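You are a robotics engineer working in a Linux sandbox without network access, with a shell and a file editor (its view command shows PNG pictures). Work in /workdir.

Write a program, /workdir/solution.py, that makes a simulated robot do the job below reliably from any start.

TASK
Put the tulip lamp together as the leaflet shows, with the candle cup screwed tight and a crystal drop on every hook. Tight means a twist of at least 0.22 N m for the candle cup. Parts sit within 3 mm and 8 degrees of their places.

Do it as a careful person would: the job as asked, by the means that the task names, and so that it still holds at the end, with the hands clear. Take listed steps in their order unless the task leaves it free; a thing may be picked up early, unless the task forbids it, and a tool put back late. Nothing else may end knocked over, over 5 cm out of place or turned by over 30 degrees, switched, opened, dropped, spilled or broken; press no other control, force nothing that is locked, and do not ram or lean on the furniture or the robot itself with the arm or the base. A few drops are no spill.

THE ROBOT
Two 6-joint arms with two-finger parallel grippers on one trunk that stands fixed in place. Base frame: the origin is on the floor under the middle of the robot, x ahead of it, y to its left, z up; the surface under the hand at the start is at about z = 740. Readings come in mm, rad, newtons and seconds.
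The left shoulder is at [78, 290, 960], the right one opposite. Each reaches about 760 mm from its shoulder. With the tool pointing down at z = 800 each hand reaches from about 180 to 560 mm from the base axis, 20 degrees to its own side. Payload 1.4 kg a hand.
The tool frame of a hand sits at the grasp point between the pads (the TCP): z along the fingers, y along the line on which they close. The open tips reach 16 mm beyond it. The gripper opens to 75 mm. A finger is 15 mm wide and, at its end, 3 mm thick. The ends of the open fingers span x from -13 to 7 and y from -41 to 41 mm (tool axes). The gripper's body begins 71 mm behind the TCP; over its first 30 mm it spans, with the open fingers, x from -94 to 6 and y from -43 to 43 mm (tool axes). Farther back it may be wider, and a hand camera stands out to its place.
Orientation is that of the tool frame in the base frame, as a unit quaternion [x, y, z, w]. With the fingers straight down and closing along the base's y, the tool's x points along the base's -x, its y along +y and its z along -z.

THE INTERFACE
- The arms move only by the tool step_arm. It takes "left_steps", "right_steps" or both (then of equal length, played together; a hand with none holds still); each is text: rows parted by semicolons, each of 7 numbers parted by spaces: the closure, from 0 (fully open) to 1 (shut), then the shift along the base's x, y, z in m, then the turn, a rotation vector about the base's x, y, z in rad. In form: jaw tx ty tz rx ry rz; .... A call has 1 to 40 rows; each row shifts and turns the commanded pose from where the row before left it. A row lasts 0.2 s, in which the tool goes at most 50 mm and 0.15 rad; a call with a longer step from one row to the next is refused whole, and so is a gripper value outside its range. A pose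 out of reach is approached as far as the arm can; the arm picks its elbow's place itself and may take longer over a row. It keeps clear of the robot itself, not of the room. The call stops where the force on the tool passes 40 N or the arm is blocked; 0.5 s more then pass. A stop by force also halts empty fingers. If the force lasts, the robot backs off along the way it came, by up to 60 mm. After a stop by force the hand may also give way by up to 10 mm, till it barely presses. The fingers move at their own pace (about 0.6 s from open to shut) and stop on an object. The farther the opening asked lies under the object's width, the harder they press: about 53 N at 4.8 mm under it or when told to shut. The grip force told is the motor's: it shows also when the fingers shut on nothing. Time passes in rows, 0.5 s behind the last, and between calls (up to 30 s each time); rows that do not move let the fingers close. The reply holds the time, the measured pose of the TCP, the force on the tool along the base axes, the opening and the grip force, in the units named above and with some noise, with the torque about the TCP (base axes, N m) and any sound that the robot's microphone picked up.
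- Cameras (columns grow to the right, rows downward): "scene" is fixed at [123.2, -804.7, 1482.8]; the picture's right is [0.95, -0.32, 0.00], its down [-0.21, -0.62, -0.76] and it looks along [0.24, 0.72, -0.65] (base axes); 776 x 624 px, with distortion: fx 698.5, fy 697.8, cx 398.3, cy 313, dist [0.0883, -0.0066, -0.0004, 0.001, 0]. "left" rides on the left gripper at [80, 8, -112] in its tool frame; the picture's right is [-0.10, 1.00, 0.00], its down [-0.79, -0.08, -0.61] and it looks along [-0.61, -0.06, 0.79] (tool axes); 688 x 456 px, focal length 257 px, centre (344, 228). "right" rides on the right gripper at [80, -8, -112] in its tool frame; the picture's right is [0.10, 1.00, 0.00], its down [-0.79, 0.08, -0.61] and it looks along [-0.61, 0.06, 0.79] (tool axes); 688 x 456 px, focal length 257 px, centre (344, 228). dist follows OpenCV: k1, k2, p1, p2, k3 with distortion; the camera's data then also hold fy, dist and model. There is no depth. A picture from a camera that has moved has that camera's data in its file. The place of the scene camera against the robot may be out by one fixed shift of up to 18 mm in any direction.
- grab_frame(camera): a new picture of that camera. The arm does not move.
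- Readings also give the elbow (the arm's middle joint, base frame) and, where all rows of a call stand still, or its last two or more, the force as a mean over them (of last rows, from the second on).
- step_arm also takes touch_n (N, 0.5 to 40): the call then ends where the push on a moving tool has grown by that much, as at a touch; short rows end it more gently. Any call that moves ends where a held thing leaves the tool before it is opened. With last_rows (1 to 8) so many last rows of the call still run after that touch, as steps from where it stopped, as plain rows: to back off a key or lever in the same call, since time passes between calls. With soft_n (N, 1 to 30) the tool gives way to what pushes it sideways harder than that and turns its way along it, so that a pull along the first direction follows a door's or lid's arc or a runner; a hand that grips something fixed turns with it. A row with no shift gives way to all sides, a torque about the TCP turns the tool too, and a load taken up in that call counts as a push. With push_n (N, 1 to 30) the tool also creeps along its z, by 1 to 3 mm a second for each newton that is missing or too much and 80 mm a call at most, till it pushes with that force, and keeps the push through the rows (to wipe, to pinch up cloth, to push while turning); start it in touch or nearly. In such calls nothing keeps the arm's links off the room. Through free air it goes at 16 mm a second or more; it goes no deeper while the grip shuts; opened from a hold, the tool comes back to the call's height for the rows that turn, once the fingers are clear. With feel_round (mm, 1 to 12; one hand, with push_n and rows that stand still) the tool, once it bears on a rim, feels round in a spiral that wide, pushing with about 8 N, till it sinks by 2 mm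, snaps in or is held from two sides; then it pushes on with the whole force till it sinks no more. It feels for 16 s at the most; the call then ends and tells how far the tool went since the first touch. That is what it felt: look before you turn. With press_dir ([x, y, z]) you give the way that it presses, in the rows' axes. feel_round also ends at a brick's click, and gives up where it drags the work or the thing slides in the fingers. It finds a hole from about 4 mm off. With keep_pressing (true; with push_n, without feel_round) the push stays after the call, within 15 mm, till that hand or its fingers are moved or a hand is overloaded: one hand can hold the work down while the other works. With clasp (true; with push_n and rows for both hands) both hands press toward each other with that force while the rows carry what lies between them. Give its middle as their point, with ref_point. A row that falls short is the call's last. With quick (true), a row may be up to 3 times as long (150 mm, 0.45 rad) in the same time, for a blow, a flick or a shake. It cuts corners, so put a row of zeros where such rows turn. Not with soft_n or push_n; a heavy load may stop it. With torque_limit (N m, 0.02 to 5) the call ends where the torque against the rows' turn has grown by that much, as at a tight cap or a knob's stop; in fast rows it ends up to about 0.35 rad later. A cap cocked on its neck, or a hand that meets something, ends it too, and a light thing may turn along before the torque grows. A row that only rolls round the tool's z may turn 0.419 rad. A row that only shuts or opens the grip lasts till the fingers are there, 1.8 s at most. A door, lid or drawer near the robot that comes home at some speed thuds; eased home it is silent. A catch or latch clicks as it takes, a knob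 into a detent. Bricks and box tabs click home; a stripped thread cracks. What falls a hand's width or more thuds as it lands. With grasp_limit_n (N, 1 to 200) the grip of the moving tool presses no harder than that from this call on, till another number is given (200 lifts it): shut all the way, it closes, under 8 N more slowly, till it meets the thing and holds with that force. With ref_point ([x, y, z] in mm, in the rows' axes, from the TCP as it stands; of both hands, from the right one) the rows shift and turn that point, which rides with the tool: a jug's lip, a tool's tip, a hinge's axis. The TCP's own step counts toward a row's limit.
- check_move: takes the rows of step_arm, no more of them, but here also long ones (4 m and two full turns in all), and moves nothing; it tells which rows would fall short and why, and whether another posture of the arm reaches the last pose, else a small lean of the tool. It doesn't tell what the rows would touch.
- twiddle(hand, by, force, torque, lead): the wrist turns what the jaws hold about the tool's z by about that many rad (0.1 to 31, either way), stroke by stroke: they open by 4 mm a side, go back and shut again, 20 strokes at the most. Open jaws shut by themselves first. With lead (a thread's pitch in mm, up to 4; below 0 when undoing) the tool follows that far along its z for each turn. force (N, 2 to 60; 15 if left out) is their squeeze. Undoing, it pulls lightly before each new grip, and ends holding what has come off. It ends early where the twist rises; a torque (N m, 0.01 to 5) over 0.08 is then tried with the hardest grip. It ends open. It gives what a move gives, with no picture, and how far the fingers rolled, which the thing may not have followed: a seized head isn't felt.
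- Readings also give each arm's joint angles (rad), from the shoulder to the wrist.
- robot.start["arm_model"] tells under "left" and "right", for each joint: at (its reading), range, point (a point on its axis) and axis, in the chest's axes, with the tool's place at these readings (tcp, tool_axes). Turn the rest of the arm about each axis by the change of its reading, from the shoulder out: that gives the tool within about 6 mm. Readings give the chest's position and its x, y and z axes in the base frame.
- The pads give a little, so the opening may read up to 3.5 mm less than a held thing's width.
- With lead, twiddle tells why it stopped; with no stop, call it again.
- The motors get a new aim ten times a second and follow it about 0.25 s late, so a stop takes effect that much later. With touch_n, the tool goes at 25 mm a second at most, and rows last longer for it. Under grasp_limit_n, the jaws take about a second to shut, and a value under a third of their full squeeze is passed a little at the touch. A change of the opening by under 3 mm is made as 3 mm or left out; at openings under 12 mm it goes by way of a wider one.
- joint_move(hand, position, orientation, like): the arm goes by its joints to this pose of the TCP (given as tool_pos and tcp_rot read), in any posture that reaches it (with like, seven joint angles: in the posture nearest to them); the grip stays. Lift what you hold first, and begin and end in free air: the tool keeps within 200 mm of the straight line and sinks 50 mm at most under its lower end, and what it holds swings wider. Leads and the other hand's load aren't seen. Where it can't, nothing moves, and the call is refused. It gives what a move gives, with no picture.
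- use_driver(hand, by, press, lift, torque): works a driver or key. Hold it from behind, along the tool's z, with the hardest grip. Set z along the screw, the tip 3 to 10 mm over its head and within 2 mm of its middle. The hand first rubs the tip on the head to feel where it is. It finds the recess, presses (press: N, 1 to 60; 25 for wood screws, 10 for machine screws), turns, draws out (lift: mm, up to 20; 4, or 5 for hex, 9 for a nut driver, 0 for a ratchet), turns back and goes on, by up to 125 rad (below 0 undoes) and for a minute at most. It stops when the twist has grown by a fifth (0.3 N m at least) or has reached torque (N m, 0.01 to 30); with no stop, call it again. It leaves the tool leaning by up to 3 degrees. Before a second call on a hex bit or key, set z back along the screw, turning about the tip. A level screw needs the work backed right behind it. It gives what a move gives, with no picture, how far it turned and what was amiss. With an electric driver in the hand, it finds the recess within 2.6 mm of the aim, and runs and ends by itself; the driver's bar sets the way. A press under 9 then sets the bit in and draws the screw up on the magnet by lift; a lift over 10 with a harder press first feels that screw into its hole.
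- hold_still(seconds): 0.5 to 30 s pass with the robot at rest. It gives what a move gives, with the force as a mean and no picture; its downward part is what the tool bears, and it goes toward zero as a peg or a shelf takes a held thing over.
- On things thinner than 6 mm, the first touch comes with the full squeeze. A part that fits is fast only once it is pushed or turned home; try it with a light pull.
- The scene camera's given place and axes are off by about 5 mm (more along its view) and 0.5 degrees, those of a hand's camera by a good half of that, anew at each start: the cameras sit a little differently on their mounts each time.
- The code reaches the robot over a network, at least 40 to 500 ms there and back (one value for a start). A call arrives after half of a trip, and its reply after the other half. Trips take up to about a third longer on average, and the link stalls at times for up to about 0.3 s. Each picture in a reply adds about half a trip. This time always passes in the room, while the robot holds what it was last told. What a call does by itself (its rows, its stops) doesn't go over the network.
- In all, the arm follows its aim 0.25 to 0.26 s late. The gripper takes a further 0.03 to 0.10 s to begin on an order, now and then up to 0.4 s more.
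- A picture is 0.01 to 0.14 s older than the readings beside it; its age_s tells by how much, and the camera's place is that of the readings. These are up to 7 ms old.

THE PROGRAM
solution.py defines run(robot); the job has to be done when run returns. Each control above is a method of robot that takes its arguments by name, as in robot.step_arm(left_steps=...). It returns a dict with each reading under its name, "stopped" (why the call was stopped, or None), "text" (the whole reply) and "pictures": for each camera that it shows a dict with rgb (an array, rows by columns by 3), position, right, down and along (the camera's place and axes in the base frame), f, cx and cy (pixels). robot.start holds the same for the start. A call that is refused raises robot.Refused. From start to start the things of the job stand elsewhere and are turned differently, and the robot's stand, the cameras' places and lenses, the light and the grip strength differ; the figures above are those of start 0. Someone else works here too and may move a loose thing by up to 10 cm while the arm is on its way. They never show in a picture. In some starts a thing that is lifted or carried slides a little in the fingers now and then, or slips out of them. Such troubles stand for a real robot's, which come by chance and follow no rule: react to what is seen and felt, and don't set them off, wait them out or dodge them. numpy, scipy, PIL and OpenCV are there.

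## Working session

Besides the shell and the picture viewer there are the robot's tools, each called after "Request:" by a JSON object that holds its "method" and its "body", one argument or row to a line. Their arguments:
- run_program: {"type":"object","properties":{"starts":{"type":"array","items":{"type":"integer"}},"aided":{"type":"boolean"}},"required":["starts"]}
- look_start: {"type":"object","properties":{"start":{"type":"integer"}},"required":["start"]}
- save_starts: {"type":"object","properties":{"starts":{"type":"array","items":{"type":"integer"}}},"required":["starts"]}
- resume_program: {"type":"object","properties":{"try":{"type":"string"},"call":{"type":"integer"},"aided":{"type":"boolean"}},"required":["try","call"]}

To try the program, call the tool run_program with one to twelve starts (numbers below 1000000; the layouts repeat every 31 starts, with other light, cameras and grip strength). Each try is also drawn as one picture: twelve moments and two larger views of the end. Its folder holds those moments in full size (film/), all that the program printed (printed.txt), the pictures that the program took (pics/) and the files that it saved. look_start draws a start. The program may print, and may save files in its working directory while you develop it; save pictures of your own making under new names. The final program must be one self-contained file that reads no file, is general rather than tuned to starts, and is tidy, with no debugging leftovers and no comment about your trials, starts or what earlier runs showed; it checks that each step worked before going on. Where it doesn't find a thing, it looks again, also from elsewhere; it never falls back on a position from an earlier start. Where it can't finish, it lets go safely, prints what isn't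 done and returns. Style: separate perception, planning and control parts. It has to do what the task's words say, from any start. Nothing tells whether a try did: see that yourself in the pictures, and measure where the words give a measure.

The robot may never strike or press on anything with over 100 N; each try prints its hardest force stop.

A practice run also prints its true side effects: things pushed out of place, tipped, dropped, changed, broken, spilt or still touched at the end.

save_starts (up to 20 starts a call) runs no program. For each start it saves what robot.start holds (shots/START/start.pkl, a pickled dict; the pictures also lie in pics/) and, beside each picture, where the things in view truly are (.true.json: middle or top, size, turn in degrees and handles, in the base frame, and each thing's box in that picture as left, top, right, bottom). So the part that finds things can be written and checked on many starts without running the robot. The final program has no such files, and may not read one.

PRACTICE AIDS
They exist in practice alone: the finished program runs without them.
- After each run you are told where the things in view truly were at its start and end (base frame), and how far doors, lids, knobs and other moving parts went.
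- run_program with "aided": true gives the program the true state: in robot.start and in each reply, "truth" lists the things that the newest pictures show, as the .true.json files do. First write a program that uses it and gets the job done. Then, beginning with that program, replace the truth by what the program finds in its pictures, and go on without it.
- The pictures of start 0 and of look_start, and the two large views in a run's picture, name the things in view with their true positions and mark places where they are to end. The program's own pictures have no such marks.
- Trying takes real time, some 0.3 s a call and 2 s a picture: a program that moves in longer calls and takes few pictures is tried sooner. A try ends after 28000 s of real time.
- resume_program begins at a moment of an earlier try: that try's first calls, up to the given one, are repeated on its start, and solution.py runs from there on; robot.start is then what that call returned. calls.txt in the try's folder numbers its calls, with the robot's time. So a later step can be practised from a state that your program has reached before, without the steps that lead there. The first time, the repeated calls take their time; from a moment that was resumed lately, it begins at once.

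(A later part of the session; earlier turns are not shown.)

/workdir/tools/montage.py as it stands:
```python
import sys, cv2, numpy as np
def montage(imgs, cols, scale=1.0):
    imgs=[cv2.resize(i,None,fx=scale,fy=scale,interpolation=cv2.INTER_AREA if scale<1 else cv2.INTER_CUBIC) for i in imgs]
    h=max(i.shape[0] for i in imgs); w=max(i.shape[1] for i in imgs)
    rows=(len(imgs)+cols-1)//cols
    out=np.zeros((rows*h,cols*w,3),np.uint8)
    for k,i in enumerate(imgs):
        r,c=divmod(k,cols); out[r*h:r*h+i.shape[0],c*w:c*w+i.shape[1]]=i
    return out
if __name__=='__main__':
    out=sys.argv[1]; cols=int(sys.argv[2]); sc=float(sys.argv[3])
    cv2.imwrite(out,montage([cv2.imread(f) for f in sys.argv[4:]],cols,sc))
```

```bash
cd /workdir; cat src/40_world.py src/60_control.py
```

```text
# ======================================================================
# Perception: the state of the workplace
# ======================================================================

def standing(shift, turn=0.0):
    """The spread of a thing that stands on the table."""
    return (shift, shift, 0, 0, 0, turn)


def loose(shift, turn):
    return (shift,) * 3 + (turn,) * 3


def kind_of(name):
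    return name.split()[0]


def frozen(item):
    """A copy of a body or view that no fit moves."""
    item = copy(item)
    item.frame = Frame(item.frame.world())
    if isinstance(item, View):
        item.screens = [frozen(screen) for screen in item.screens]
    else:
        item.fitted = False
    return item


class Workplace:
    """Keeps one consistent estimate of the arms, the cameras and the things."""

    LANDMARKS = ("foot", "dish", "stem", "cup", "shade", "candle")
    DRIFT = 0.03                # the share of its prior spread that each unknown regains per look

    def __init__(self, robot):
        self.robot = robot
        self.hands = [Hand(name, robot.start) for name in HANDS]
        self.scene_camera = Frame(camera_pose(robot.start["pictures"]["scene"]), loose(12, 0.012))
        self.belief = Belief()
        self.things = {}
        self.table = None

    def other(self, hand):
        return self.hands[1 - self.hands.index(hand)]

    def pose(self, name):
        return self.things[name].frame.world()

    def carried_by(self, name):
        """The names of the things that rest on this one."""
        return [body.name for body in self.things.values() if body.frame.parent is self.things[name].frame]

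    def family(self, name):
        """The names of a thing and of all that it bears."""
        names = [name]
        for each in names:
            names += self.carried_by(each) if each in self.things else []
        return names

    # ---- what rests on what

    def stand(self, name, T, doubt=25.0):
        """Enter a thing as standing on the table about there."""
        spread = standing(doubt, 0.2 if name in ("dish", "rack", "leaflet", "block", "foot") else 0)
        self.attach(name, None, upright(T[0, 3], T[1, 3], heading(T[:, 0])), spread)

    def attach(self, name, parent, local, spread, axes=None):
        body = self.things.setdefault(name, Body(name, SHAPES[kind_of(name)], Frame(local)))
        body.frame.seat(local, spread, parent, axes)

    def loosen(self, name, spread, axes=None):
        """Allow for a thing having shifted on what carries it."""
        frame = self.things[name].frame
        frame.seat(frame.local(), spread, frame.parent, axes)

    # ---- pictures

    def view(self, hand=None, picture=None):
        """A picture from a hand's camera, or from the scene camera, with what may hide things in it."""
        camera = hand.name if hand else "scene"
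        picture = picture or self.robot.grab_frame(camera=camera)["pictures"][camera]
        view = View(picture, hand.calibration.camera_frame(hand.frame.parent) if hand else self.scene_camera)
        for each in self.hands:
            view.screens += each.screens() + ([] if each is hand else each.link_screens())
        return view

    def _commit(self, fit):
        lasting = [self.scene_camera.unknowns] + [body.frame.unknowns for body in self.things.values()]
        fit.commit(lasting + [unknowns for hand in self.hands for unknowns in hand.calibration.lasting()])
        self.belief.covariance += self.DRIFT ** 2 * np.eye(len(self.belief.covariance))

    def gauge_camera(self, hand, view):
        """Learn how a hand's camera sits on its mount from the edges of the fingers."""
        view = copy(view)
        view.screens = []
        fingers = Body(hand.name, finger_borders(hand.opening), Frame(np.eye(4), loose(0.2, 0), view.frame.parent))
        self._commit(Fit([view], [fingers], self.belief).run((10, 6, 3, 2)))

    def refine(self, views, reaches=(9, 5, 3, 2)):
        """Fit everything to these views, but for things that aren't where they should be.

        Returns the support of each thing together with what it bears.
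        """
        bodies = [copy(body) for body in self.things.values()]
        fit = Fit(views, bodies, self.belief).run(reaches)
        own = {body.name: fit.support(body) for body in bodies}

        def whole(name):
            return Support(*np.sum([own[each] for each in self.family(name)], axis=0))
        astray = [each for name in own if whole(name).doubtful() for each in self.family(name)]
        if astray:
            fit.undo()
            for body in bodies:
                body.fitted = body.name not in astray
            fit = Fit(views, bodies, self.belief).run(reaches)
            own.update({body.name: fit.support(body) for body in bodies if body.fitted})
        self._commit(fit)
        return {name: whole(name) for name in own}

    def best_pose(self, name, poses, spread, views, axes=None):
        """Of the fits of one thing that begin at these poses, the pose and support of the best."""
        views = [frozen(view) for view in views]
        others = [frozen(body) for body in self.things.values() if body.name not in self.family(name)]
        results = []
        for T in poses:
            body = Body(name, SHAPES[kind_of(name)], Frame(T, spread, axes=axes))
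            support = Fit(views, [body] + others).run((14, 7, 3, 2)).support(body)
            results.append((body.frame.world(), support))
        return max(results, key=lambda result: result[1].found * result[1].share(), default=(None, Support(0, 0)))

    # ---- finding things on the table

    def search(self, kind, views, near=None):
        """Look for a thing that stands on the table, all over it or near a place, and enter it if found."""
        grid = (Grid((170, -660), (1060, 660), 8.0) if near is None
                else Grid(near[:2] - 130, near[:2] + 130, 4.0))
        others = [body for body in self.things.values() if body.name not in self.family(kind)]
        poses = [seen.pose for seen in find_on_table(views, kind, grid, self.table, others, 12)]
        if kind in ("leaflet", "block"):
            poses = [T @ upright(0, 0, turn, 0) for T in poses[:4] for turn in (0, -0.13, 0.13)]
        else:
            poses = poses[:2]
        T, support = self.best_pose(kind, poses, standing(25, 0.2), views)
        if support.found < 15 or support.share() < 0.33:
            return False
        if kind == "dish":
            T = T @ upright(0, 0, hook_turn(views, T), 0)
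        elif kind in self.things and kind != "leaflet":
            old = heading(self.pose(kind)[:, 0])
            period = LOOKS[kind].period
            T = upright(T[0, 3], T[1, 3], old + (wrap(heading(T[:, 0]) - old, period) if period else 0))
        self.stand(kind, T, 8.0)
        return True

    def search_in_hand(self, hand, views, before):
        """Look for a held thing that may have slid or swung in the fingers."""
        name, tool = hand.held.name, hand.tool()
        poses = [shifted(turned(self.pose(name), tool[:3, :3] @ (roll, swing, 0), tool[:3, 3]), -sink * UP)
                 for roll, swing, sink in [(0, 0, 0), (0, 0, 6), (0, 0, 13), (0, 0.2, 2), (0, -0.2, 2), (0.13, 0, 0), (-0.13, 0, 0)]]
        T, support = self.best_pose(name, poses, (4, 0.6, 4, 0.08, 0.15, 0.04), views, tool)
        if not support.sure() or support.share() < before.share() + 0.1:
            return False
        self.attach(name, hand.frame, inverse(tool) @ T, loose(1.0, 0.02))
        return True

    def _align(self, views):
        """Move the cameras till the sightings of each landmark fall on one place."""
        grid, matches = Grid((170, -660), (900, 660), 8.0), []
        for kind in self.LANDMARKS:
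            sightings = find_on_table(views, kind, grid, self.table, self.things.values(), 45)
            if len(sightings) >= 2:
                self.stand(kind, sightings[0].pose)
                middle = np.tile(SHAPES[kind].middle * UP, (2, 1))
                matches += [Match(view, self.things[kind], middle, np.eye(2), view.project(apply(T, middle))[0],
                                  np.full(2, 0.15 * score ** 2)) for view, T, score in sightings]
        fit = Fit(views, list(self.things.values()), self.belief)
        fit.matches = matches
        for scale in (20, 12, 8, 5, 3, 2, 2):
            fit.step(scale)
        return fit.run((7, 4, 2))

    def survey(self, views):
        """Find the things, and how the arms and cameras are off, from views all over the table."""
        self.things, self.table = {}, TableTop(views)
        aligned = self._align(views)
        self.things, self.table = {}, TableTop(views)
        for kind in LOOKS:
            self.search(kind, views)
        self.enter_drops()
        self._commit(Fit(views, list(self.things.values()), self.belief, aligned).run((5, 3, 2)))

    def enter_drops(self):
        if "rack" in self.things:
            for k, hole in enumerate(RACK_HOLES):
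                self.attach(f"drop {k + 1}", self.things["rack"].frame, pose(hole), (0.7, 0.7, 0, 0.02, 0.02, 0.05))
# ======================================================================
# Control: moving joints that are soft and stick
# ======================================================================

class Drive:
    """Commands one arm, leading each joint by what its friction swallows."""

    SLACK = np.array([0.0072, 0.008, 0.007, 0.012, 0.0135, 0.0105])     # rad, at no load
    SLACK_PER_TORQUE = np.array([0, 0.0016, 0.0015, 0.008, 0.004, 0])   # rad per N m
    DROOP_PER_TORQUE = np.array([0, 0.00045, 0.00055, 0.002, 0.002, 0])
    GIVE = np.array([0.0125, 0.0125, 0.0125, 0.085, 0.085, 0.085])            # rad per N m of load
    PULSE_YIELD = 0.42          # how far a joint goes per rad that a one-row pulse exceeds its sticking

    def __init__(self, hand):
        self.hand = hand
        self.command = hand.q.copy()
        self.closure = 1 - hand.opening / FULL_OPENING
        self.bias = np.zeros(6)
        self.push = 0.0             # N, straight down

    def load_torques(self, q):
        """What the weight of the thing held, or the hand's push, puts on each joint."""
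        held = self.hand.held
        T, points, axes = self.hand.kinematics.chain(q)
        point = apply(T @ held.frame.local(), held.shape.middle) if held else T[:3, 3]
        weight = 9.81 * MASSES[kind_of(held.name)] if held else 0.0
        return (weight - self.push) * (np.cross(point - points, -UP) * axes).sum(1) / 1000

    def aim(self, q, sense=0):
        """The command that holds a posture, or that drags the joints to it in the given senses."""
        own, load = self.hand.kinematics.weight_torques(q), self.load_torques(q)
        slack = self.SLACK + self.SLACK_PER_TORQUE * np.abs(own + load)
        return q + self.bias + sense * slack - self.DROOP_PER_TORQUE * own - self.GIVE * load

    def commands_along(self, postures):
        """A command for each posture; joints that have next to no way to go are left to stick."""
        anchor, sense, commands = self.hand.q, np.zeros(6), []
        moving = np.ptp(np.r_[[anchor], postures], axis=0) > 0.002
        for q in postures:
            change = np.where(moving & (np.abs(q - anchor) > 0.0003), q - anchor, 0)
            sense, anchor = np.where(change == 0, sense, np.sign(change)), anchor + change
            commands.append(self.aim(q, sense))
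        return commands

    def pulse(self, change):
        """Commands that make joints slip by these small angles and stick again."""
        q, sense = self.hand.q, np.sign(change)
        return [self.aim(q), self.aim(q, sense) + 0.004 * sense + change / self.PULSE_YIELD, self.aim(q + change)]

    def rows(self, commands):
        """The rows that give these commands, as (closure, shift, turn)."""
        rows, before = [], self.hand.kinematics.forward(self.command)
        for self.command in commands:
            after = self.hand.kinematics.forward(self.command)
            step = difference(before, after)
            pieces = int(max(np.linalg.norm(step[:3]) / 49, np.linalg.norm(step[3:]) / 0.148)) + 1
            rows += [np.r_[self.closure, step[:3] / 1000 / pieces, step[3:] / pieces]] * pieces
            before = after
        return rows

    def learn(self, goal, joints, gain):
        """Take part of a free move's miss as lasting."""
        self.bias = np.clip(self.bias + gain * joints * np.clip(goal - self.hand.q, -0.015, 0.015), -0.05, 0.05)


class Motion:
    """Plays paths on the robot and keeps the hands' readings fresh."""

    def __init__(self, robot, hands):
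        self.robot, self.hands = robot, hands
        self.drives = {hand: Drive(hand) for hand in hands}
        self.reply = robot.start

    def _take(self, reply):
        self.reply = reply
        for hand in self.hands:
            hand.read(reply)
        return reply

    def _play(self, hand, commands, **options):
        """Returns why the call stopped, or None."""
        rows = self.drives[hand].rows(commands)
        for first in range(0, len(rows), 40):
            text = "; ".join(" ".join(f"{x:.7f}" for x in row) for row in rows[first:first + 40])
            reply = self._take(self.robot.step_arm(**{f"{hand.name}_steps": text}, **options))
            stopped = reply["stopped"] or ("out of reach" if "out of reach" in reply["text"] else None)
            if stopped:
                self.resume(hand)
                return stopped
        return None

    def resume(self, hand):
        """After a call that ended where it chose to, make the command the present posture."""
        drive = self.drives[hand]
        drive.command = drive.aim(hand.q)
        T = hand.kinematics.forward(drive.command)
        try:
            self._take(self.robot.joint_move(
                hand=hand.name, position=T[:3, 3].tolist(), orientation=Rotation.from_matrix(T[:3, :3]).as_quat().tolist(),
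                like=list(self.reply[f"{hand.name}_joint angles"])))
        except self.robot.Refused:
            drive.command = hand.q.copy()

    def follow(self, hand, path, speed=200.0, free=True, **options):
        """Go through postures at about this speed in mm/s. Returns why the call stopped, or None."""
        drive, start = self.drives[hand], hand.q
        commands = drive.commands_along(timed(hand.kinematics, [start] + list(path), speed))
        stopped = self._play(hand, commands + commands[-1:] * 2 + [drive.aim(path[-1])] * free, **options)
        if free and not stopped:
            drive.learn(path[-1], np.abs(path[-1] - start) > 0.012, 0.35)
        return stopped

    def relax(self, hand):
        """Stop pressing on whatever the hand touches."""
        self._play(hand, [self.drives[hand].aim(hand.q)])

    def bear_down(self, hand, force):
        """Push straight down with this force, also through the moves that follow."""
        drive, commands = self.drives[hand], []
        for drive.push in np.linspace(drive.push, force, 5)[1:]:
            commands.append(drive.aim(hand.q))
        return self._play(hand, commands)

    def nudge(self, hand, change):
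        """Move joints by a few mrad."""
        drive = self.drives[hand]
        change = np.where(np.abs(change) > 0.001, change, 0)
        goal = hand.q + change
        self._play(hand, drive.pulse(change))
        drive.learn(goal, change != 0, 0.8)

    def jaws(self, hand, opening, force=200):
        drive = self.drives[hand]
        drive.closure = float(np.clip(1 - opening / FULL_OPENING, 0, 1))
        self._play(hand, [drive.command] * 2, grasp_limit_n=force)

    def twist(self, hand):
        """How hard the hand turns clockwise, seen from above."""
        return self.reply[f"{hand.name}_moment"][2]

    def wait(self, seconds):
        return self._take(self.robot.hold_still(seconds=seconds))


def timed(kinematics, path, speed, row_time=0.2):
    """Postures a row apart along a path, easing in and out."""
    path = np.array(path)
    poses = [kinematics.forward(q) for q in path]
    steps = np.array([difference(a, b) for a, b in zip(poses, poses[1:])])
    lengths = np.max([np.linalg.norm(steps[:, :3], axis=1), 300 * np.linalg.norm(steps[:, 3:], axis=1),
                      300 * np.abs(np.diff(path, axis=0)).max(1)], axis=0) + 1e-6
    way = np.r_[0, np.cumsum(lengths)]
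    count = int(way[-1] / (speed * row_time)) + 1
    ease = [0.3, 0.7] if count > 2 else []
    pace = np.array(ease + [1.0] * (count - len(ease)) + ease[::-1])
    stops = np.cumsum(pace) / pace.sum() * way[-1]
    return np.transpose([np.interp(stops, way, joint) for joint in path.T])
```

```bash
cd /workdir; cat src/25_parts.py src/27_robot.py src/33_calibration.py; cat dev/trace.py dev/harness.py
```

```text
FOOT_PROFILE = [(0, 0, RED, 0), (54, 0, RED, 0), (58.3, 4, BRASS, 0), (56.3, 6.9, RED, 1), (44, 13, RED, 0),
                (30, 18, BRASS, 1), (15, 25, BRASS, 0), (3.9, 27, PLAIN, 0), (3.9, 150.3, PLAIN, 0),
                (2.7, 151.7, PLAIN, 0), (0, 151.7, PLAIN, 0)]
STEM_PROFILE = [(5.4, 0, RED, 0), (13.5, 0, RED, 0), (13.5, 7.3, RED, 0), (10, 14, RED, 0), (16, 28, RED, 0),
                (18.3, 42, RED, 0), (18.9, 52, RED, 0), (17.7, 64.5, RED, 0), (9.7, 87.4, RED, 0),
                (13.3, 94, RED, 0), (14, 99.8, RED, 0), (5.4, 99.8, RED, 1), (5.4, 0, RED, 0)]
DISH_PROFILE = [(4.2, 0, BRASS, 0), (20, 0, BRASS, 0), (47, 9, BRASS, 0), (47.5, 13.2, BRASS, 0), (30, 4, BRASS, 0),
                (16, 3, BRASS, 0), (16, 10.5, BRASS, 1), (4.2, 10.5, BRASS, 1), (4.2, 0, BRASS, 0)]
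CUP_PROFILE = [(0, 0, BRASS, 0), (13, 0, BRASS, 0), (13, 18, BRASS, 0), (27.2, 19.2, BRASS, 0),
               (27.5, 36.3, BRASS, 0), (23.5, 35.7, BRASS, 1), (23.5, 23, BRASS, 0), (13.5, 23, BRASS, 0),
               (13.6, 40.4, BRASS, 1), (10.3, 39.9, BRASS, 1), (10.3, 23, BRASS, 0), (0, 23, BRASS, 0)]
CANDLE_PROFILE = [(0, 0, WAX, 0), (10, 0, WAX, 0), (10, 72, WAX, 0), (2.5, 80, WAX, 0), (0, 80, WAX, 0)]
SHADE_PROFILE = [(20, 0, RED, 0), (22, 0, RED, 0), (22, 18, RED, 0), (32.2, 30.4, RED, 0), (38.7, 45, RED, 0),
                 (39, 60, RED, 0), (35.6, 80, RED, 0), (33, 97.5, RED, 0), (36, 110, RED, 0), (42.5, 119, BRASS, 1),
                 (44.2, 120.7, BRASS, 0), (42.5, 122, BRASS, 0), (40.5, 121, RED, 1), (31, 97.5, RED, 0),
                 (37, 55, RED, 0), (20, 18, RED, 0), (20, 0, RED, 0)]
DROP_PROFILES = [[(0, 0), (8, 12), (8, 44), (2.9, 52)], [(2.9, 52), (5.8, 55.5), (2.4, 60)]]     # prism and bead
HOOK = np.array([(49.5, 7.8), (58.8, 3.9), (70.5, 12.0)])      # root, valley and tip, as (r, z) of the dish
EYE_HEIGHT, EYE_RADIUS = 66.8, 7.0
EYE_PLAY = 4.2                                                 # how far a hook can be off the eye's middle
SHADE_LIP, SHADE_FLARE = (39.0, 115.0), 24 * DEG               # (r, z) of the flared lip, and its lean


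def hook_paths(hook):
    return [[level(k * 60 * DEG) * r + UP * z for r, z in hook] for k in range(6)]


def faceted(profile):
    return Block([level(k * 45 * DEG) * r + UP * z for r, z in profile for k in range(8 if r else 1)], GLASS)


def eye_path(height, radius):
    return [[(0, radius * np.sin(a), height + radius * np.cos(a)) for a in (np.arange(9) + 0.5) * 45 * DEG]]


SHAPES = {
    "foot": Shape(Lathe(FOOT_PROFILE)),
    "stem": Shape(Lathe(STEM_PROFILE)),
    "dish": Shape(Lathe(DISH_PROFILE), Wires(hook_paths(HOOK), 1.2, BRASS)),
    "cup": Shape(Lathe(CUP_PROFILE)),
    "candle": Shape(Lathe(CANDLE_PROFILE)),
    "shade": Shape(Lathe(SHADE_PROFILE)),
    "drop": Shape(*map(faceted, DROP_PROFILES), Wires(eye_path(EYE_HEIGHT, EYE_RADIUS), 1.0, BRASS)),
    "rack": Shape(box((-65, -105, 0), (65, 105, 28), BEECH)),
    "block": Shape(box((-30, -30, 0), (30, 30, 25), BEECH)),
    "leaflet": Shape(slab([(-96, 4), (-93, 2), (45, 265), (48, 263)], 210, PALE),
                     slab([(-80, 0), (96, 0), (48, 240)], 150, PLAIN), spacing=25.0),
}
RACK_HOLES = [(x, y, 5.0) for x in (-35, 35) for y in (-70, 0, 70)]


MASSES = {"foot": 0.7, "stem": 0.08, "dish": 0.06, "cup": 0.05, "candle": 0.02, "shade": 0.06, "drop": 0.015}    # kg
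ROD_TOP = 151.7
SEATS = {"stem": 30.0, "dish": 130.0, "cup": 140.0, "candle": 163.0, "shade": 163.0}     # heights on the foot
# ======================================================================
# The robot's model
# ======================================================================

JOINTS = [0, 1, 3, 4, 5, 6]                                    # the readings that belong to real joints
MID_POSTURE = np.array([0.0, 0.3, 1.55, 0.0, np.pi / 2, 0.0])
FULL_OPENING = 75.0
CAMERA_PLACE = np.array([80.0, 0.0, -112.0])
FINGER_SECTIONS = [(16, -6, 3), (-8, -28, 7), (-34, -52, 17), (-56, -94, 34), (-70, -94, 34)]   # z, least x, thickness
LINK_MASSES = (1.4, 1.0, 0.6, 0.8)


def rod(length, radius):
    """A capped cylinder along z."""
    return Shape(Lathe([(0, -radius, PLAIN, 0), (0.7 * radius, -0.8 * radius, PLAIN, 0), (radius, 0, PLAIN, 0),
                        (radius, length, PLAIN, 0), (0.7 * radius, length + 0.8 * radius, PLAIN, 0),
                        (0, length + radius, PLAIN, 0)]), spacing=25.0)


def between(start, end):
    """A pose at `start` whose z points to `end`."""
    z = unit(end - start)
    x = unit(cross((0.31, 0.95, 0.02), z))
    return pose(start, np.array([x, cross(z, x), z]).T)


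@lru_cache(maxsize=None)
def finger_shape(opening, margin=0):
    return Shape(*(Block([(x, side * (opening / 2 + y), z + margin * (z > 0))
                          for z, back, thick in ends for x in (back - margin, 6 + margin)
                          for y in (-margin / 3, thick + margin)])
                   for side in (1, -1) for ends in zip(FINGER_SECTIONS, FINGER_SECTIONS[1:])))


def finger_borders(opening):
    """The edges of the fingers that their own camera sees."""
    paths, outward = [], []
    for side in (1, -1):
        pad = side * opening / 2
        paths += [[(7.6, pad + side * y, z) for y, z in ((2.4, 10.9), (6.8, -14), (19.3, -43.9))],
                  [(-22.7, pad, -8), (-43.2, pad, -40)]]
        outward += [(0, side, 0), (0, -side, 0)]
    return Shape(Borders(paths, outward, BLACK))


PALM = Shape(box((-94, -48, -101), (8, 48, -70)), box((-76, -33, -200), (-10, 33, -101)))
STALK = Shape(box((-10, -14, -126), (80, 14, -110)), box((66, -23, -134), (100, 23, -100)))
TRUNK = [Shape(box((-150, -430, 805), (170, 430, 850)), spacing=25.0),
         Shape(box((-110, -90, 850), (20, 90, 1600)), spacing=40.0),
         Shape(box((10, 250, 850), (110, 350, 990)), spacing=25.0),
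         Shape(box((10, -350, 850), (110, -250, 990)), spacing=25.0)]


class Kinematics:
    """One arm as its readings describe it: a swivel, three parallel hinges, a yaw and a roll."""

    def __init__(self, model, chest):
        self.range = np.array(model["range"])[JOINTS]
        self.rest = np.array(model["at"])[JOINTS]
        self.points = np.array(model["point"])[JOINTS] + chest
        self.axes = unit(np.array(model["axis"])[JOINTS])
        self.tool = pose(np.array(model["tcp"]) + chest, nearest_rotation(np.transpose(model["tool_axes"])))
        self.start_tool = self.tool
        self.tool, self.points, self.axes = self.chain(MID_POSTURE)
        self.rest = MID_POSTURE
        self.wrist = self.points[5] + self.axes[5] * ((self.points[4] - self.points[5]) @ self.axes[5])
        self.links = [rod(np.linalg.norm(self.points[k + 1] - self.points[k]), 43) for k in (1, 2, 3)]

    def chain(self, q):
        """The tool's pose, and a point on each joint's axis with its direction."""
        R, t = np.eye(3), np.zeros(3)
        points, axes = np.empty((6, 3)), np.empty((6, 3))
        for k, (point, axis) in enumerate(zip(self.points, self.axes)):
            points[k], axes[k] = R @ point + t, R @ axis
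            R = R @ rotation(axis * (q[k] - self.rest[k]))
            t = points[k] - R @ point
        return pose(t, R) @ self.tool, points, axes

    def forward(self, q):
        return self.chain(q)[0]

    def jacobian(self, q):
        T, points, axes = self.chain(q)
        return np.r_[np.cross(axes, T[:3, 3] - points).T, axes.T]

    def joints(self, T):
        """The posture that reaches a pose, whatever the joints' ranges, or None."""
        P, A = self.points, self.axes
        motion = T @ inverse(self.tool)
        wrist = apply(motion, self.wrist)
        swivel = angle_about(A[0], self.wrist - P[0], wrist - P[0])
        back = rotation(-swivel * A[0])
        R, wrist = back @ motion[:3, :3], P[0] + back @ (wrist - P[0])
        yaw = np.arcsin(np.clip((A[1] @ R @ A[5]) * (A[1] @ cross(A[4], A[5])), -1, 1))
        pitch = angle_about(A[1], A[5], R @ A[5])
        pitched = rotation(pitch * A[1])
        roll = angle_about(A[5], A[4], (pitched @ rotation(yaw * A[4])).T @ R @ A[4])
        span = wrist - pitched @ (self.wrist - P[3]) - P[1]
        upper, fore = P[2] - P[1], P[3] - P[2]
        cosine = (span @ span - upper @ upper - fore @ fore) / (2 * np.sqrt((upper @ upper) * (fore @ fore)))
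        if abs(cosine) > 0.995:
            return None
        elbow = np.arccos(cosine) - angle_about(A[1], upper, fore)
        shoulder = angle_about(A[1], upper + rotation(elbow * A[1]) @ fore, span)
        return self.rest + [swivel, shoulder, elbow, wrap(pitch - shoulder - elbow), yaw, roll]

    def slack(self, q):
        """How far a posture is from the nearest limit, a stretched elbow or a wrist that lines up."""
        if q is None:
            return -1.0
        bend = angle_about(self.axes[1], self.points[2] - self.points[1], self.points[3] - self.points[2])
        return min((q - self.range[:, 0]).min(), (self.range[:, 1] - q).min(),
                   (bend + q[2] - self.rest[2] - 0.15) / 2, 1.4 - abs(q[4] - np.pi / 2))

    def posture(self, angles, position, quaternion, elbow):
        """The joint angles that agree best with all of an arm's readings."""
        q = np.array(angles)[JOINTS]
        T, points, axes = self.chain(q)
        elbow_rows = np.cross(axes, points[2] - points).T * [1, 1, 0, 0, 0, 0]
        rows = np.r_[np.eye(6), self.jacobian(q), elbow_rows]
        errors = np.r_[np.zeros(6), difference(T, pose(position, Rotation.from_quat(quaternion).as_matrix())),
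                       elbow - points[2]]
        noise = np.repeat([1e-3, 1e-3, 0.07, 7e-4, 0.1], 3)
        return q + np.linalg.lstsq(rows / noise[:, None], errors / noise, rcond=None)[0]

    def weight_torques(self, q):
        """What the arm's own weight puts on each joint, in N m."""
        T, points, axes = self.chain(q)
        centres = np.r_[(points[1:3] + points[2:4]) / 2, apply(T, [(-43, 0, -190), (-43, 0, -100)])]
        carried = np.arange(6)[:, None] <= [1, 2, 3, 5]
        arms = np.cross(centres - points[:, None], -UP)
        return 9.81e-3 * (np.einsum("jkc,jc->jk", arms, axes) * carried) @ LINK_MASSES

    def link_solids(self, q):
        """The upper arm, forearm and wrist, each as a shape with its pose."""
        _, points, axes = self.chain(q)
        ends = [points[2], points[3], points[4] + 12 * axes[4]]
        return [(link, between(start, end)) for link, start, end in zip(self.links, points[1:4], ends)]
# ======================================================================
# Perception: where an arm truly is
# ======================================================================

class Calibration:
    """How an arm's stand, joints and camera differ from what the readings say."""

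    SAG = np.array([0, 0.001, 0.001, 0.012, 0.012, 0])          # rad per N m
    SAG_SPREAD = np.array([0, 0.001, 0.001, 0.005, 0.005, 0])
    OFFSET_SPREAD = 0.03

    def __init__(self, kinematics, first_picture):
        self.kinematics = kinematics
        self.stand = Frame(np.eye(4), (6, 6, 6, 0.01, 0.01, 0.01), axes=pose(kinematics.points[0]))
        self.unknowns = Unknowns(10)
        self.mount = Frame(inverse(kinematics.start_tool) @ camera_pose(first_picture),
                           (2.5, 2.5, 2.5, 0.006, 0.006, 0.006))

    def lasting(self):
        return [self.unknowns, self.stand.unknowns, self.mount.unknowns]

    def joint_model(self, q):
        """The true joint angles at a reading, as a mean and their change with the unknowns."""
        torques = self.kinematics.weight_torques(q)
        return q + self.SAG * torques, np.c_[self.OFFSET_SPREAD * np.eye(6), np.diag(self.SAG_SPREAD * torques)[:, 1:5]]

    def true_joints(self, q):
        mean, basis = self.joint_model(q)
        return mean + basis @ self.unknowns.value

    def true_tool(self, q):
        return self.stand.world() @ self.kinematics.forward(self.true_joints(q))

    def reading_for(self, T):
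        """The joint readings at which the tool truly has this pose, or None."""
        true = q = self.kinematics.joints(inverse(self.stand.world()) @ T)
        if true is not None:
            for _ in range(2):
                q = q + true - self.true_joints(q)
        return q

    def camera_frame(self, tool):
        frame = copy(self.mount)
        frame.parent = tool
        return frame


class ToolFrame:
    """The tool's pose at one reading, as it depends on the calibration."""

    def __init__(self, calibration, q):
        self.calibration = calibration
        self.mean, self.basis = calibration.joint_model(q)
        self._key = self._chain = None

    def chain(self):
        key = self.calibration.unknowns.value.tobytes()
        if key != self._key:
            self._key = key
            self._chain = self.calibration.kinematics.chain(self.mean + self.basis @ self.calibration.unknowns.value)
        return self._chain

    def world(self):
        return self.calibration.stand.world() @ self.chain()[0]

    def all_unknowns(self):
        return [self.calibration.unknowns, self.calibration.stand.unknowns]

    def jacobian(self, columns, count):
        _, points, axes = self.chain()
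        J = self.calibration.stand.jacobian(columns, count)
        J[:, columns[self.calibration.unknowns]] += np.c_[np.cross(points, axes), axes].T @ self.basis
        return J


class Hand:
    """What is known of one arm now: its readings, its true pose and what it holds."""

    PLAY = np.array([0.6, 0.6, 0.6, 0.0025, 0.0025, 0.0025])    # what the calibration leaves open

    def __init__(self, name, start):
        self.name = name
        self.side = 1 if name == "left" else -1
        self.kinematics = Kinematics(start["arm_model"][name], np.array(start["chest position"]))
        self.calibration = Calibration(self.kinematics, start["pictures"][name])
        self.frame = Frame(np.eye(4))
        self.held = None
        self.q = self.opening = None
        self.read(start)

    def read(self, reply):
        angles, position, quaternion, elbow, self.opening = (
            reply[f"{self.name}_{key}"] for key in ("joint angles", "tool_pos", "tcp_rot", "elbow", "opening"))
        q = self.kinematics.posture(angles, position, quaternion, elbow)
        kept = 0.0 if self.q is None else np.exp(-np.abs(q - self.q).max() / 0.5)
        play = np.eye(4) if self.q is None else blend(np.eye(4), self.frame.parent.local(), kept)
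        self.q = q
        self.frame.parent = Frame(play, self.PLAY, ToolFrame(self.calibration, q))

    def tool(self):
        return self.frame.world()

    def tool_at(self, q):
        return self.calibration.true_tool(q) @ self.frame.parent.local()

    def posture_for(self, T):
        return self.calibration.reading_for(T @ inverse(self.frame.parent.local()))

    def point_jacobian(self, point):
        """How each joint moves a point that rides with the tool."""
        _, points, axes = self.kinematics.chain(self.calibration.true_joints(self.q))
        return np.cross(axes, point - points).T

    def base(self):
        return self.kinematics.points[0]

    def screens(self, opening=None):
        """The parts of the hand that may hide things from a camera."""
        fingers = finger_shape(round(self.opening if opening is None else opening), 3)
        return [Body(self.name, shape, self.frame.parent, fitted=False) for shape in (fingers, PALM)]

    def link_screens(self):
        solids = self.kinematics.link_solids(self.calibration.true_joints(self.q)) + [(STALK, self.tool())]
        return [Body(self.name, shape, Frame(T), fitted=False) for shape, T in solids]


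# ---- tracing (dev only) ----
import traceback
_depth=[0]
def _fmt(x):
    if isinstance(x,Hand): return x.name[0].upper()
    if isinstance(x,np.ndarray) and x.shape==(4,4): return 'T%s'%x[:3,3].round(1)
    if isinstance(x,np.ndarray): return str((x*1000).round(0) if x.shape==(6,) and np.abs(x).max()<0.05 else x.round(2)) if x.size<8 else 'arr'
    if isinstance(x,Pick): return 'Pick(%s,tilt%.0f)'%(x.hand.name,180-lean(x.tool)/DEG)
    if isinstance(x,Hold): return 'Hold'
    if isinstance(x,float): return '%.2f'%x
    if isinstance(x,(list,tuple)): return '[..%d]'%len(x)
    return '' if callable(x) else str(x)[:60]
def _trace(cls,name,after=None):
    f=getattr(cls,name)
    def g(self,*a,**k):
        if after is None: note(' '*_depth[0]+name,*[_fmt(x) for x in a])
        _depth[0]+=1
        try: r=f(self,*a,**k)
        except Trouble as e: note(' '*_depth[0]+'!!',name,e); raise
        finally: _depth[0]-=1
        if after: note(' '*_depth[0]+name,after(self,r,*a,**k))
        return r
    setattr(cls,name,g)
def _rel(W,name):
    T=inverse(W.pose('foot'))@W.pose(name); d=W.pose(name)[:3,3]-W.pose('foot')[:3,3]
    if 'drop' in name:
        e=apply(inverse(W.pose('dish'))@W.pose(name),EYE_HEIGHT*UP); r=np.hypot(*e[:2]); c=apply(W.pose(name),37*UP)-W.pose('foot')[:3,3]
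        return '%s eye r%.1f side%.1f z%.1f lean%.1f c%s z%.1f'%(name,r,r*wrap(heading(e),np.pi/3),e[2],lean(T)/DEG,c[:2],d[2])
    return '%s%s lean%.1f'%(name,d.round(1),lean(T)/DEG)
_TN={'lamp foot':'foot','lamp stem':'stem','drip dish':'dish','crystal drop':'drop','stub candle':'candle','tulip shade':'shade','candle cup':'cup'}
def _truth(W,name):
    t=REC.truth; t=t.get('things',t) if isinstance(t,dict) else t
    F=[x for x in t if x['name']=='lamp foot']; P=[x for x in t if _TN.get(x['name'])==kind_of(name)]
    if not F or not P: return ''
    p=min(P,key=lambda x:np.linalg.norm(np.array(x['centre'])-apply(W.pose(name),W.things[name].shape.middle)))
    return ' TRUE c%s z%s t%s ft%s'%(np.array(p['centre'][:2])-F[0]['centre'][:2],p['foot_top_z'][0]-740,p['tilt'],F[0]['tilt'])
def _look(self,r,*hands,**k):
    W=self.place; held=[h.held.name for h in W.hands if h.held]
    s=''.join(_fmt(h) for h in hands)+' '+' '.join('%s%s:%d/%d'%(k[:2],k[5:] if 'drop' in k else '',100*v.share(),v.total) for k,v in r.items() if v.total>9 and (k in held or v.share()<0.33 or v.total>150))
    for n in held or (W.carried_by('foot')[-1:] if not self.hung or 'candle' in W.carried_by('foot') else [])+W.carried_by('dish')[-1:]: s+=' | '+_rel(W,n)+_truth(W,n)
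    return s
def _follow(self,r,hand,path,*a,**k):
    d=difference(hand.kinematics.forward(hand.q),hand.kinematics.forward(path[-1])); D=self.drives[hand]
    return '%s miss%s q%s bias%s load%s F%s %s'%(_fmt(hand),d[:3].round(1),((path[-1]-hand.q)*1000).round().astype(int),(D.bias*1000).round().astype(int),(D.load_torques(hand.q)*100).round().astype(int)[1:5],np.round(self.reply[hand.name+'_wrist_force']).astype(int),r or '')
for _n in ('survey','pick_up','approach','let_go','move_to','watch','park'): _trace(Worker,_n)
for _n in list(vars(Assembly)):
    if callable(getattr(Assembly,_n)) and _n not in('on_axis','hook','free_hooks','swing','grip_cup') and not _n.startswith('_') and not isinstance(vars(Assembly)[_n],staticmethod): _trace(Assembly,_n)
_trace(Worker,'look',_look); _trace(Motion,'follow',_follow)
_trace(Motion,'jaws',lambda s,r,h,*a,**k:'%s %s -> %.1f'%(_fmt(h),a,h.opening))
_trace(Worker,'trim',lambda s,r,h,p,t,w,tol:'%s %s %.2f'%(_fmt(h),r,np.linalg.norm(np.cross(t-apply(h.tool(),p),w))))
_trace(Motion,'twist',lambda s,r,h:r); _trace(Planner,'turning',lambda s,r,w:(r[0].name,'tilt %.0f start %.0f stroke %.0f'%(180-lean(r[1].tool)/DEG,r[2]/DEG,r[3]/DEG)))
def _nudge(self,hand,change,f=Motion.nudge):
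    q=hand.q; f(self,hand,change); note(' '*_depth[0]+'nudge',(change*1000).round(1)[3:5],((hand.q-q)*1000).round(1))
Motion.nudge=_nudge
_trace(Workplace,'search',lambda s,r,k,*a,**kw:'%s %s %s'%(k,r,s.pose(k)[:2,3].round() if r else ''))
_trace(Workplace,'search_in_hand',lambda s,r,h,v,b:'INHAND %s %s %.2f'%(h.held.name,r,b.share()))
import types
def _mod():
    m=types.ModuleType(__name__); m.__dict__.update(globals()); sys.modules[__name__]=m
def restore(robot,path):
    global REC
    _mod(); A=pickle.load(open('/workdir/runs/'+path,'rb')); REC=Recorder(robot,int(path.split('_')[-1][:-4]))
    A.place.robot=A.motion.robot=REC; A.motion.reply=robot.start; return A
def snapshot(A,tag):
    _mod()
    A.place.robot=A.motion.robot=None; r=A.motion.reply; A.motion.reply=None
    pickle.dump(A,open('snap_%s_%d.pkl'%(tag,REC.n),'wb')); A.place.robot=A.motion.robot=REC; A.motion.reply=r
Drive.push=0.0
def _refine(self,views,*a,f=Workplace.refine,**k):
    r=f(self,views,*a,**k); B=list(self.things.values()); fit=Fit(views,B); fit.match(2); out=[]
    for v in views:
        pts=[(m.body.name,fit.residuals(m)[2].astype(np.float32),(m.strength>0.3)&(np.abs(fit.residuals(m)[0])<1.2)) for m in fit.matches if m.view is v]
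        out.append((getattr(v,'call',0),pts,{n:v.project(apply(b.frame.world(),b.shape.middle))[0] for n,b in self.things.items()}))
    pickle.dump(out,_OV); _OV.flush(); return r
_OV=open('overlays.pkl','wb')
Workplace.refine=_refine
def _view(self,*a,f=Workplace.view,**k):
    v=f(self,*a,**k); v.call=REC.n; return v
Workplace.view=_view
def _restore(robot,path,f=restore):
    A=f(robot,path)
    for n,b in A.place.things.items(): b.shape=SHAPES[kind_of(n)]
    return A
restore=_restore
# ---- development harness (never part of the final program) ----
import pickle, time, os, sys
np.set_printoptions(precision=1, suppress=True, linewidth=200)
_LOG = open('log.txt', 'w', buffering=1)
class Recorder:
    """Logs every call so that a run can be replayed offline."""
    def __init__(s, robot, n=0):
        s.robot, s.start, s.Refused, s.n = robot, robot.start, robot.Refused, n
        s.out = open('calls.pkl', 'wb'); s.keep('start', {}, robot.start); s.truth = {}; s.clock = 0
    def keep(s, name, args, reply):
        r = dict(reply); r['pictures'] = {c: {k: v for k, v in p.items() if k != 'rgb'} for c, p in reply.get('pictures', {}).items()}
        pickle.dump((s.n, name, args, r), s.out); s.out.flush()
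    def __getattr__(s, name):
        def call(**args):
            reply = getattr(s.robot, name)(**args); s.n += 1; s.keep(name, args, reply)
            s.clock = reply.get('clock', s.clock)
            if name == 'grab_frame' and 'truth' in reply: s.truth = reply['truth']
            if reply.get('stopped') or 'out of reach' in reply.get('text','') or name == 'twiddle' or 'feel_round' in args or 'sound' in reply.get('text', '') or 'heard' in reply.get('text', ''):
                note('REPLY', name, reply.get('stopped'), '|', ' '.join(l for l in reply.get('text', '').split('\n') if not l.startswith(('left_', 'right_', 'chest', 'clock')))[:400])
            return reply
        return call
REC = None
def note(*a):
    print('%4d %5.0fs %4.0fc' % (REC.n if REC else 0, REC.clock if REC else 0, time.process_time()), *a, file=_LOG)
```

```bash
cd /workdir; cat dev/off.py; cat tools/lg tools/why dev/ov.py; ls runs | tail -30; cat shots/0/pics/*scene*.true.json | head -60
```

```text
"offline helpers"
import glob,pickle,json,sys,time
for f in sorted(glob.glob('/workdir/src/*.py')): exec(compile(open(f).read(),f,'exec'))
sys.path.insert(0,'/workdir/tools'); sys.path.insert(0,'/workdir/dev')
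from montage import montage
np.set_printoptions(precision=2,suppress=True,linewidth=200)
NAMES={'lamp foot':'foot','lamp stem':'stem','drip dish':'dish','crystal drop':'drop','stub candle':'candle','tulip shade':'shade','candle cup':'cup','prism rack':'rack','candle block':'block','leaflet':'leaflet'}
def truth_of(s):
    T={}
    for c in ('scene','left','right'):
        for t in json.load(open(f'/workdir/shots/{s%31}/pics/000_{c}.true.json'))['things']: T[(t['name'],tuple(t['centre']))]=t
    out=[]
    for t in T.values():
        n=NAMES[t['name']]; yaw=t['yaw']*DEG+(np.pi/2 if n in('rack','leaflet') else 0)
        out.append((n,upright(t['centre'][0],t['centre'][1],yaw,t['foot_top_z'][0])))
    return out
def draw(view,fit=None,bodies=None,z=3,crop=None,flip=True,gain=1.4):
    im=cv2.resize(np.clip(view.rgb[...,::-1]*gain,0,255).astype(np.uint8),None,fx=z,fy=z,interpolation=cv2.INTER_CUBIC)
    P=lambda p:(int(round((p[0]+.5)*z-.5)),int(round((p[1]+.5)*z-.5)))
    if fit is not None:
        for m in fit.matches:
            if m.view is view:
                e,_,px,_=fit.residuals(m)
                for p,t,s,ee in zip(px,m.target,m.strength,e):
                    cv2.circle(im,P(p),1 if z>2 else 0,(0,255,0) if s>0.3 and abs(ee)<1.2 else (255,80,0),-1)
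    for b in bodies or []:
        for p in view.visible_outline(b,bodies)[1]: cv2.circle(im,P(p),1 if z>2 else 0,(255,255,0),-1)
    if crop is not None:
        x,y,r=crop; im=cv2.getRectSubPix(im,(int(2*r*z),int(2*r*z)),(float(x*z),float(y*z)))
    return np.ascontiguousarray(im[::-1,::-1]) if flip else im
def tool_of(r,h): return pose(r[h+'_tool_pos'],Rotation.from_quat(r[h+'_tcp_rot']).as_matrix())
def load_calls(run):
    out=[]
    with open(f'{run}/calls.pkl','rb') as f:
        while True:
            try: out.append(pickle.load(f))
            except Exception: break
    files=[f for f in sorted(glob.glob(f'{run}/pics/*.png'),key=lambda f:int(f.split('/')[-1].split('_')[0])) if '/000_' not in f]
    for n,name,args,r in out[::-1]:
        for c,p in r.get('pictures',{}).items():
            p['file']=f'{run}/pics/000_{c}.png' if name=='start' else (files.pop() if files else None)
    return out
def with_rgb(run,n,reply):
    r=dict(reply); r['pictures']={c:dict(p,rgb=cv2.imread(p['file'])[...,::-1].copy()) for c,p in reply['pictures'].items()}
    return r
def survey_views(run):
    C=load_calls(run); S=with_rgb(run,0,C[0][3]); H={h:Hand(h,S) for h in HANDS}; V=[]
    scene=Frame(camera_pose(S['pictures']['scene']),(12,12,12,.012,.012,.012))
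    for n,name,args,r in C:
        if name in('start','grab_frame'):
            r=with_rgb(run,n,r)
            for c,p in r['pictures'].items():
                v=View(p,scene if c=='scene' else H[c].calibration.camera_frame(H[c].frame.parent)); v.name=f'{n}{c[0]}'
                v.screens=[b for h in H.values() for b in h.screens()+h.link_screens()]
                V.append(v)
        else:
            for h in H.values(): h.read(r)
    return H,V
class Replay:
    def __init__(s,run):
        s.run=run; s.C=load_calls(run); s.start=with_rgb(run,0,s.C[0][3])
def replay_survey(run,upto=999):
    R=Replay(run); W=Workplace(R); V=[]
    for n,name,args,r in R.C[:upto]:
        if name in('start','grab_frame'):
            for c,p in with_rgb(run,n,r)['pictures'].items():
                h={x.name:x for x in W.hands}.get(c); v=W.view(h,p); v.name=f'{n}{c[0]}'; V.append(v)
                if h and n<8: W.gauge_camera(h,v)
        else:
            for h in W.hands: h.read(r)
    return W,V
def gauge_errors(W,s):
    T={k:t for k,t in truth_of(s) if k!='drop'}; ks=[k for k in Workplace.LANDMARKS if k in T and k in W.things]
    A=np.array([W.pose(k)[:2,3] for k in ks]); B=np.array([T[k][:2,3] for k in ks]); good=np.linalg.norm(A-B,axis=1)<40
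    a,b=A[good]-A[good].mean(0),B[good]-B[good].mean(0); th=np.arctan2((a[:,0]*b[:,1]-a[:,1]*b[:,0]).sum(),(a*b).sum()); R=rotation(UP*th)[:2,:2]
    f=lambda p:R@(p-A[good].mean(0))+B[good].mean(0)
    return {k:(np.linalg.norm(f(W.pose(k)[:2,3])-T[k][:2,3]),(heading(W.pose(k)[:,0])+th-heading(T[k][:,0]))/DEG) for k in T if k in W.things},B[good].mean(0)-A[good].mean(0),th/DEG
def load_snap(path):
    import types
    m=types.ModuleType('<run_path>'); m.__dict__.update(globals()); sys.modules['<run_path>']=m
    return pickle.load(open(glob.glob('/workdir/runs/'+path+'*')[0],'rb'))
#!/bin/bash
# lg run tail [extra grep -v patterns]
r=$1; n=$2; shift 2; a=(); for p in "$@"; do a+=(-e "$p"); done
grep -v -e nudge -e jaws -e " search " -e '^    [ ~^]*[~^]' -e 'in g$' -e 'try: r=f' "${a[@]}" /workdir/runs/$r*/log.txt | sed "s/| drop . eye r5[78].*//; s/ bias.*F\[/ F[/" | tail -$n | cut -c1-${W:-190}
#!/bin/bash
# why runprefix: how each try ended
for d in /workdir/runs/$1*; do echo "$(basename $d): $(grep -E '^ *[0-9]+ +[0-9]+s +[0-9]+c [a-z]' $d/log.txt | tail -1 | cut -c1-50) || $(tail -2 $d/log.txt | grep -E '^[<A-Za-z].*(Trouble|Error)' | cut -c1-100)"; grep -E 'REPLY|INHAND|!!|search .* True' $d/log.txt | awk '{k=$1; if(k!=p) print "    " $0; p=k}' | tail -n +${2:-2} | tr -s ' ' | cut -c1-${W:-150} | head -${N:-8}; done
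"ov.py run zoom cols call[,thing,radius][,raw]... -> view/m.png with the fitted outlines"
exec(open('/workdir/dev/off.py').read())
run=glob.glob('/workdir/runs/'+sys.argv[1]+'*')[0]; C={n:r for n,_,_,r in load_calls(run)}; ims=[]; z=float(sys.argv[2]); O={}
with open(run+'/overlays.pkl','rb') as f:
    while True:
        try: O.update({c:(p,m) for c,p,m in pickle.load(f)})
        except Exception: break
for a in sys.argv[4:]:
    n,*box=a.split(','); n=int(n); c,p=next(iter(C[n]['pictures'].items())); im=np.clip(cv2.imread(p['file'])*1.3,0,255).astype(np.uint8)
    im=cv2.resize(im,None,fx=z,fy=z,interpolation=cv2.INTER_CUBIC)
    if n in O and 'raw' not in box:
        for name,px,ok in O[n][0]:
            for q,g in zip((px+.5)*z-.5,ok): cv2.circle(im,(int(round(q[0])),int(round(q[1]))),int(z>2.5),(0,255,0) if g else (255,80,0),-1)
    if box and box[0]!='raw':
        x,y=(O[n][1][box[0].replace('_',' ')]+.5)*z; r=int(int(box[1])*z); im=cv2.getRectSubPix(im,(2*r,2*r),(float(x),float(y)))
    im=np.ascontiguousarray(im[::-1,::-1] if c!='scene' else im); cv2.putText(im,f'{n}{c[0]}',(4,16),0,.5,(0,255,255)); ims.append(im)
cv2.imwrite('/workdir/view/m.png',montage(ims,int(sys.argv[3]),1))
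014_start52
014_start53
014_start54
014_start60
014_start61
015_start0
016_start27
017_start27
018_start27
019_start27
020_start27
021_start0
021_start27
022_start0
022_start27
023_start27
024_start27
025_start27
026_start27
027_start27
028_start27
029_start27
030_start62
030_start63
030_start64
030_start65
030_start66
030_start68
030_start69
030_start70
{"time_s": 0.0, "things": [{"name": "lamp foot", "centre": [500.0, 42.0, 816.0], "size": [116.0, 116.0, 152.0], "yaw": -99.0, "tilt": 0, "foot_top_z": [740.0, 892.0], "box": [414, 220, 483, 319]}, {"name": "lamp stem", "centre": [265.0, 216.0, 790.0], "size": [40.0, 40.0, 100.0], "yaw": 54.0, "tilt": 0, "foot_top_z": [740.0, 840.0], "box": [275, 213, 299, 270]}, {"name": "drip dish", "centre": [273.0, 32.0, 747.0], "size": [142.0, 125.0, 14.0], "yaw": 25.0, "tilt": 0, "foot_top_z": [740.0, 754.0], "box": [278, 298, 360, 355]}, {"name": "crystal drop", "centre": [390.0, -151.0, 782.0], "size": [16.0, 16.0, 74.0], "yaw": -19.0, "tilt": 0, "foot_top_z": [745.0, 819.0], "box": [422, 351, 433, 383]}, {"name": "crystal drop", "centre": [368.0, -218.0, 782.0], "size": [16.0, 16.0, 74.0], "yaw": -19.0, "tilt": 0, "foot_top_z": [745.0, 819.0], "box": [422, 388, 435, 421]}, {"name": "crystal drop", "centre": [345.0, -284.0, 782.0], "size": [16.0, 16.0, 74.0], "yaw": -19.0, "tilt": 0, "foot_top_z": [745.0, 819.0], "box": [424, 429, 437, 463]}, {"name": "crystal drop", "centre": [457.0, -174.0, 782.0], "size": [16.0, 16.0, 74.0], "yaw": -19.0, "tilt": 0, "foot_top_z": [745.0, 819.0], "box": [471, 351, 483, 383]}, {"name": "crystal drop", "centre": [434.0, -240.0, 782.0], "size": [16.0, 16.0, 74.0], "yaw": -19.0, "tilt": 0, "foot_top_z": [745.0, 819.0], "box": [475, 388, 488, 421]}, {"name": "crystal drop", "centre": [412.0, -306.0,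 782.0], "size": [16.0, 16.0, 74.0], "yaw": -19.0, "tilt": 0, "foot_top_z": [745.0, 819.0], "box": [479, 429, 493, 464]}, {"name": "stub candle", "centre": [252.0, 338.0, 780.0], "size": [20.0, 20.0, 80.0], "yaw": 146.0, "tilt": 0, "foot_top_z": [740.0, 820.0], "box": [260, 189, 275, 232]}, {"name": "tulip shade", "centre": [543.0, 195.0, 801.0], "size": [88.0, 84.0, 122.0], "yaw": -86.0, "tilt": 0, "foot_top_z": [740.0, 862.0], "box": [419, 173, 468, 250]}, {"name": "candle cup", "centre": [420.0, 181.0, 760.0], "size": [55.0, 55.0, 41.0], "yaw": -102.0, "tilt": 0, "foot_top_z": [740.0, 781.0]}, {"name": "prism rack", "centre": [401.0, -229.0, 754.0], "size": [210.0, 130.0, 28.0], "yaw": -109.0, "tilt": 0, "foot_top_z": [740.0, 768.0], "box": [406, 361, 513, 495]}, {"name": "candle block", "centre": [360.0, 340.0, 752.0], "size": [60.0, 60.0, 25.0], "yaw": -90.0, "tilt": 0, "foot_top_z": [740.0, 765.0], "box": [306, 200, 338, 230]}, {"name": "leaflet", "centre": [639.0, -342.0, 873.0], "size": [420.0, 193.0, 265.0], "yaw": -91.0, "tilt": 0, "foot_top_z": [740.0, 1005.0], "box": [519, 189, 804, 626]}]}
```

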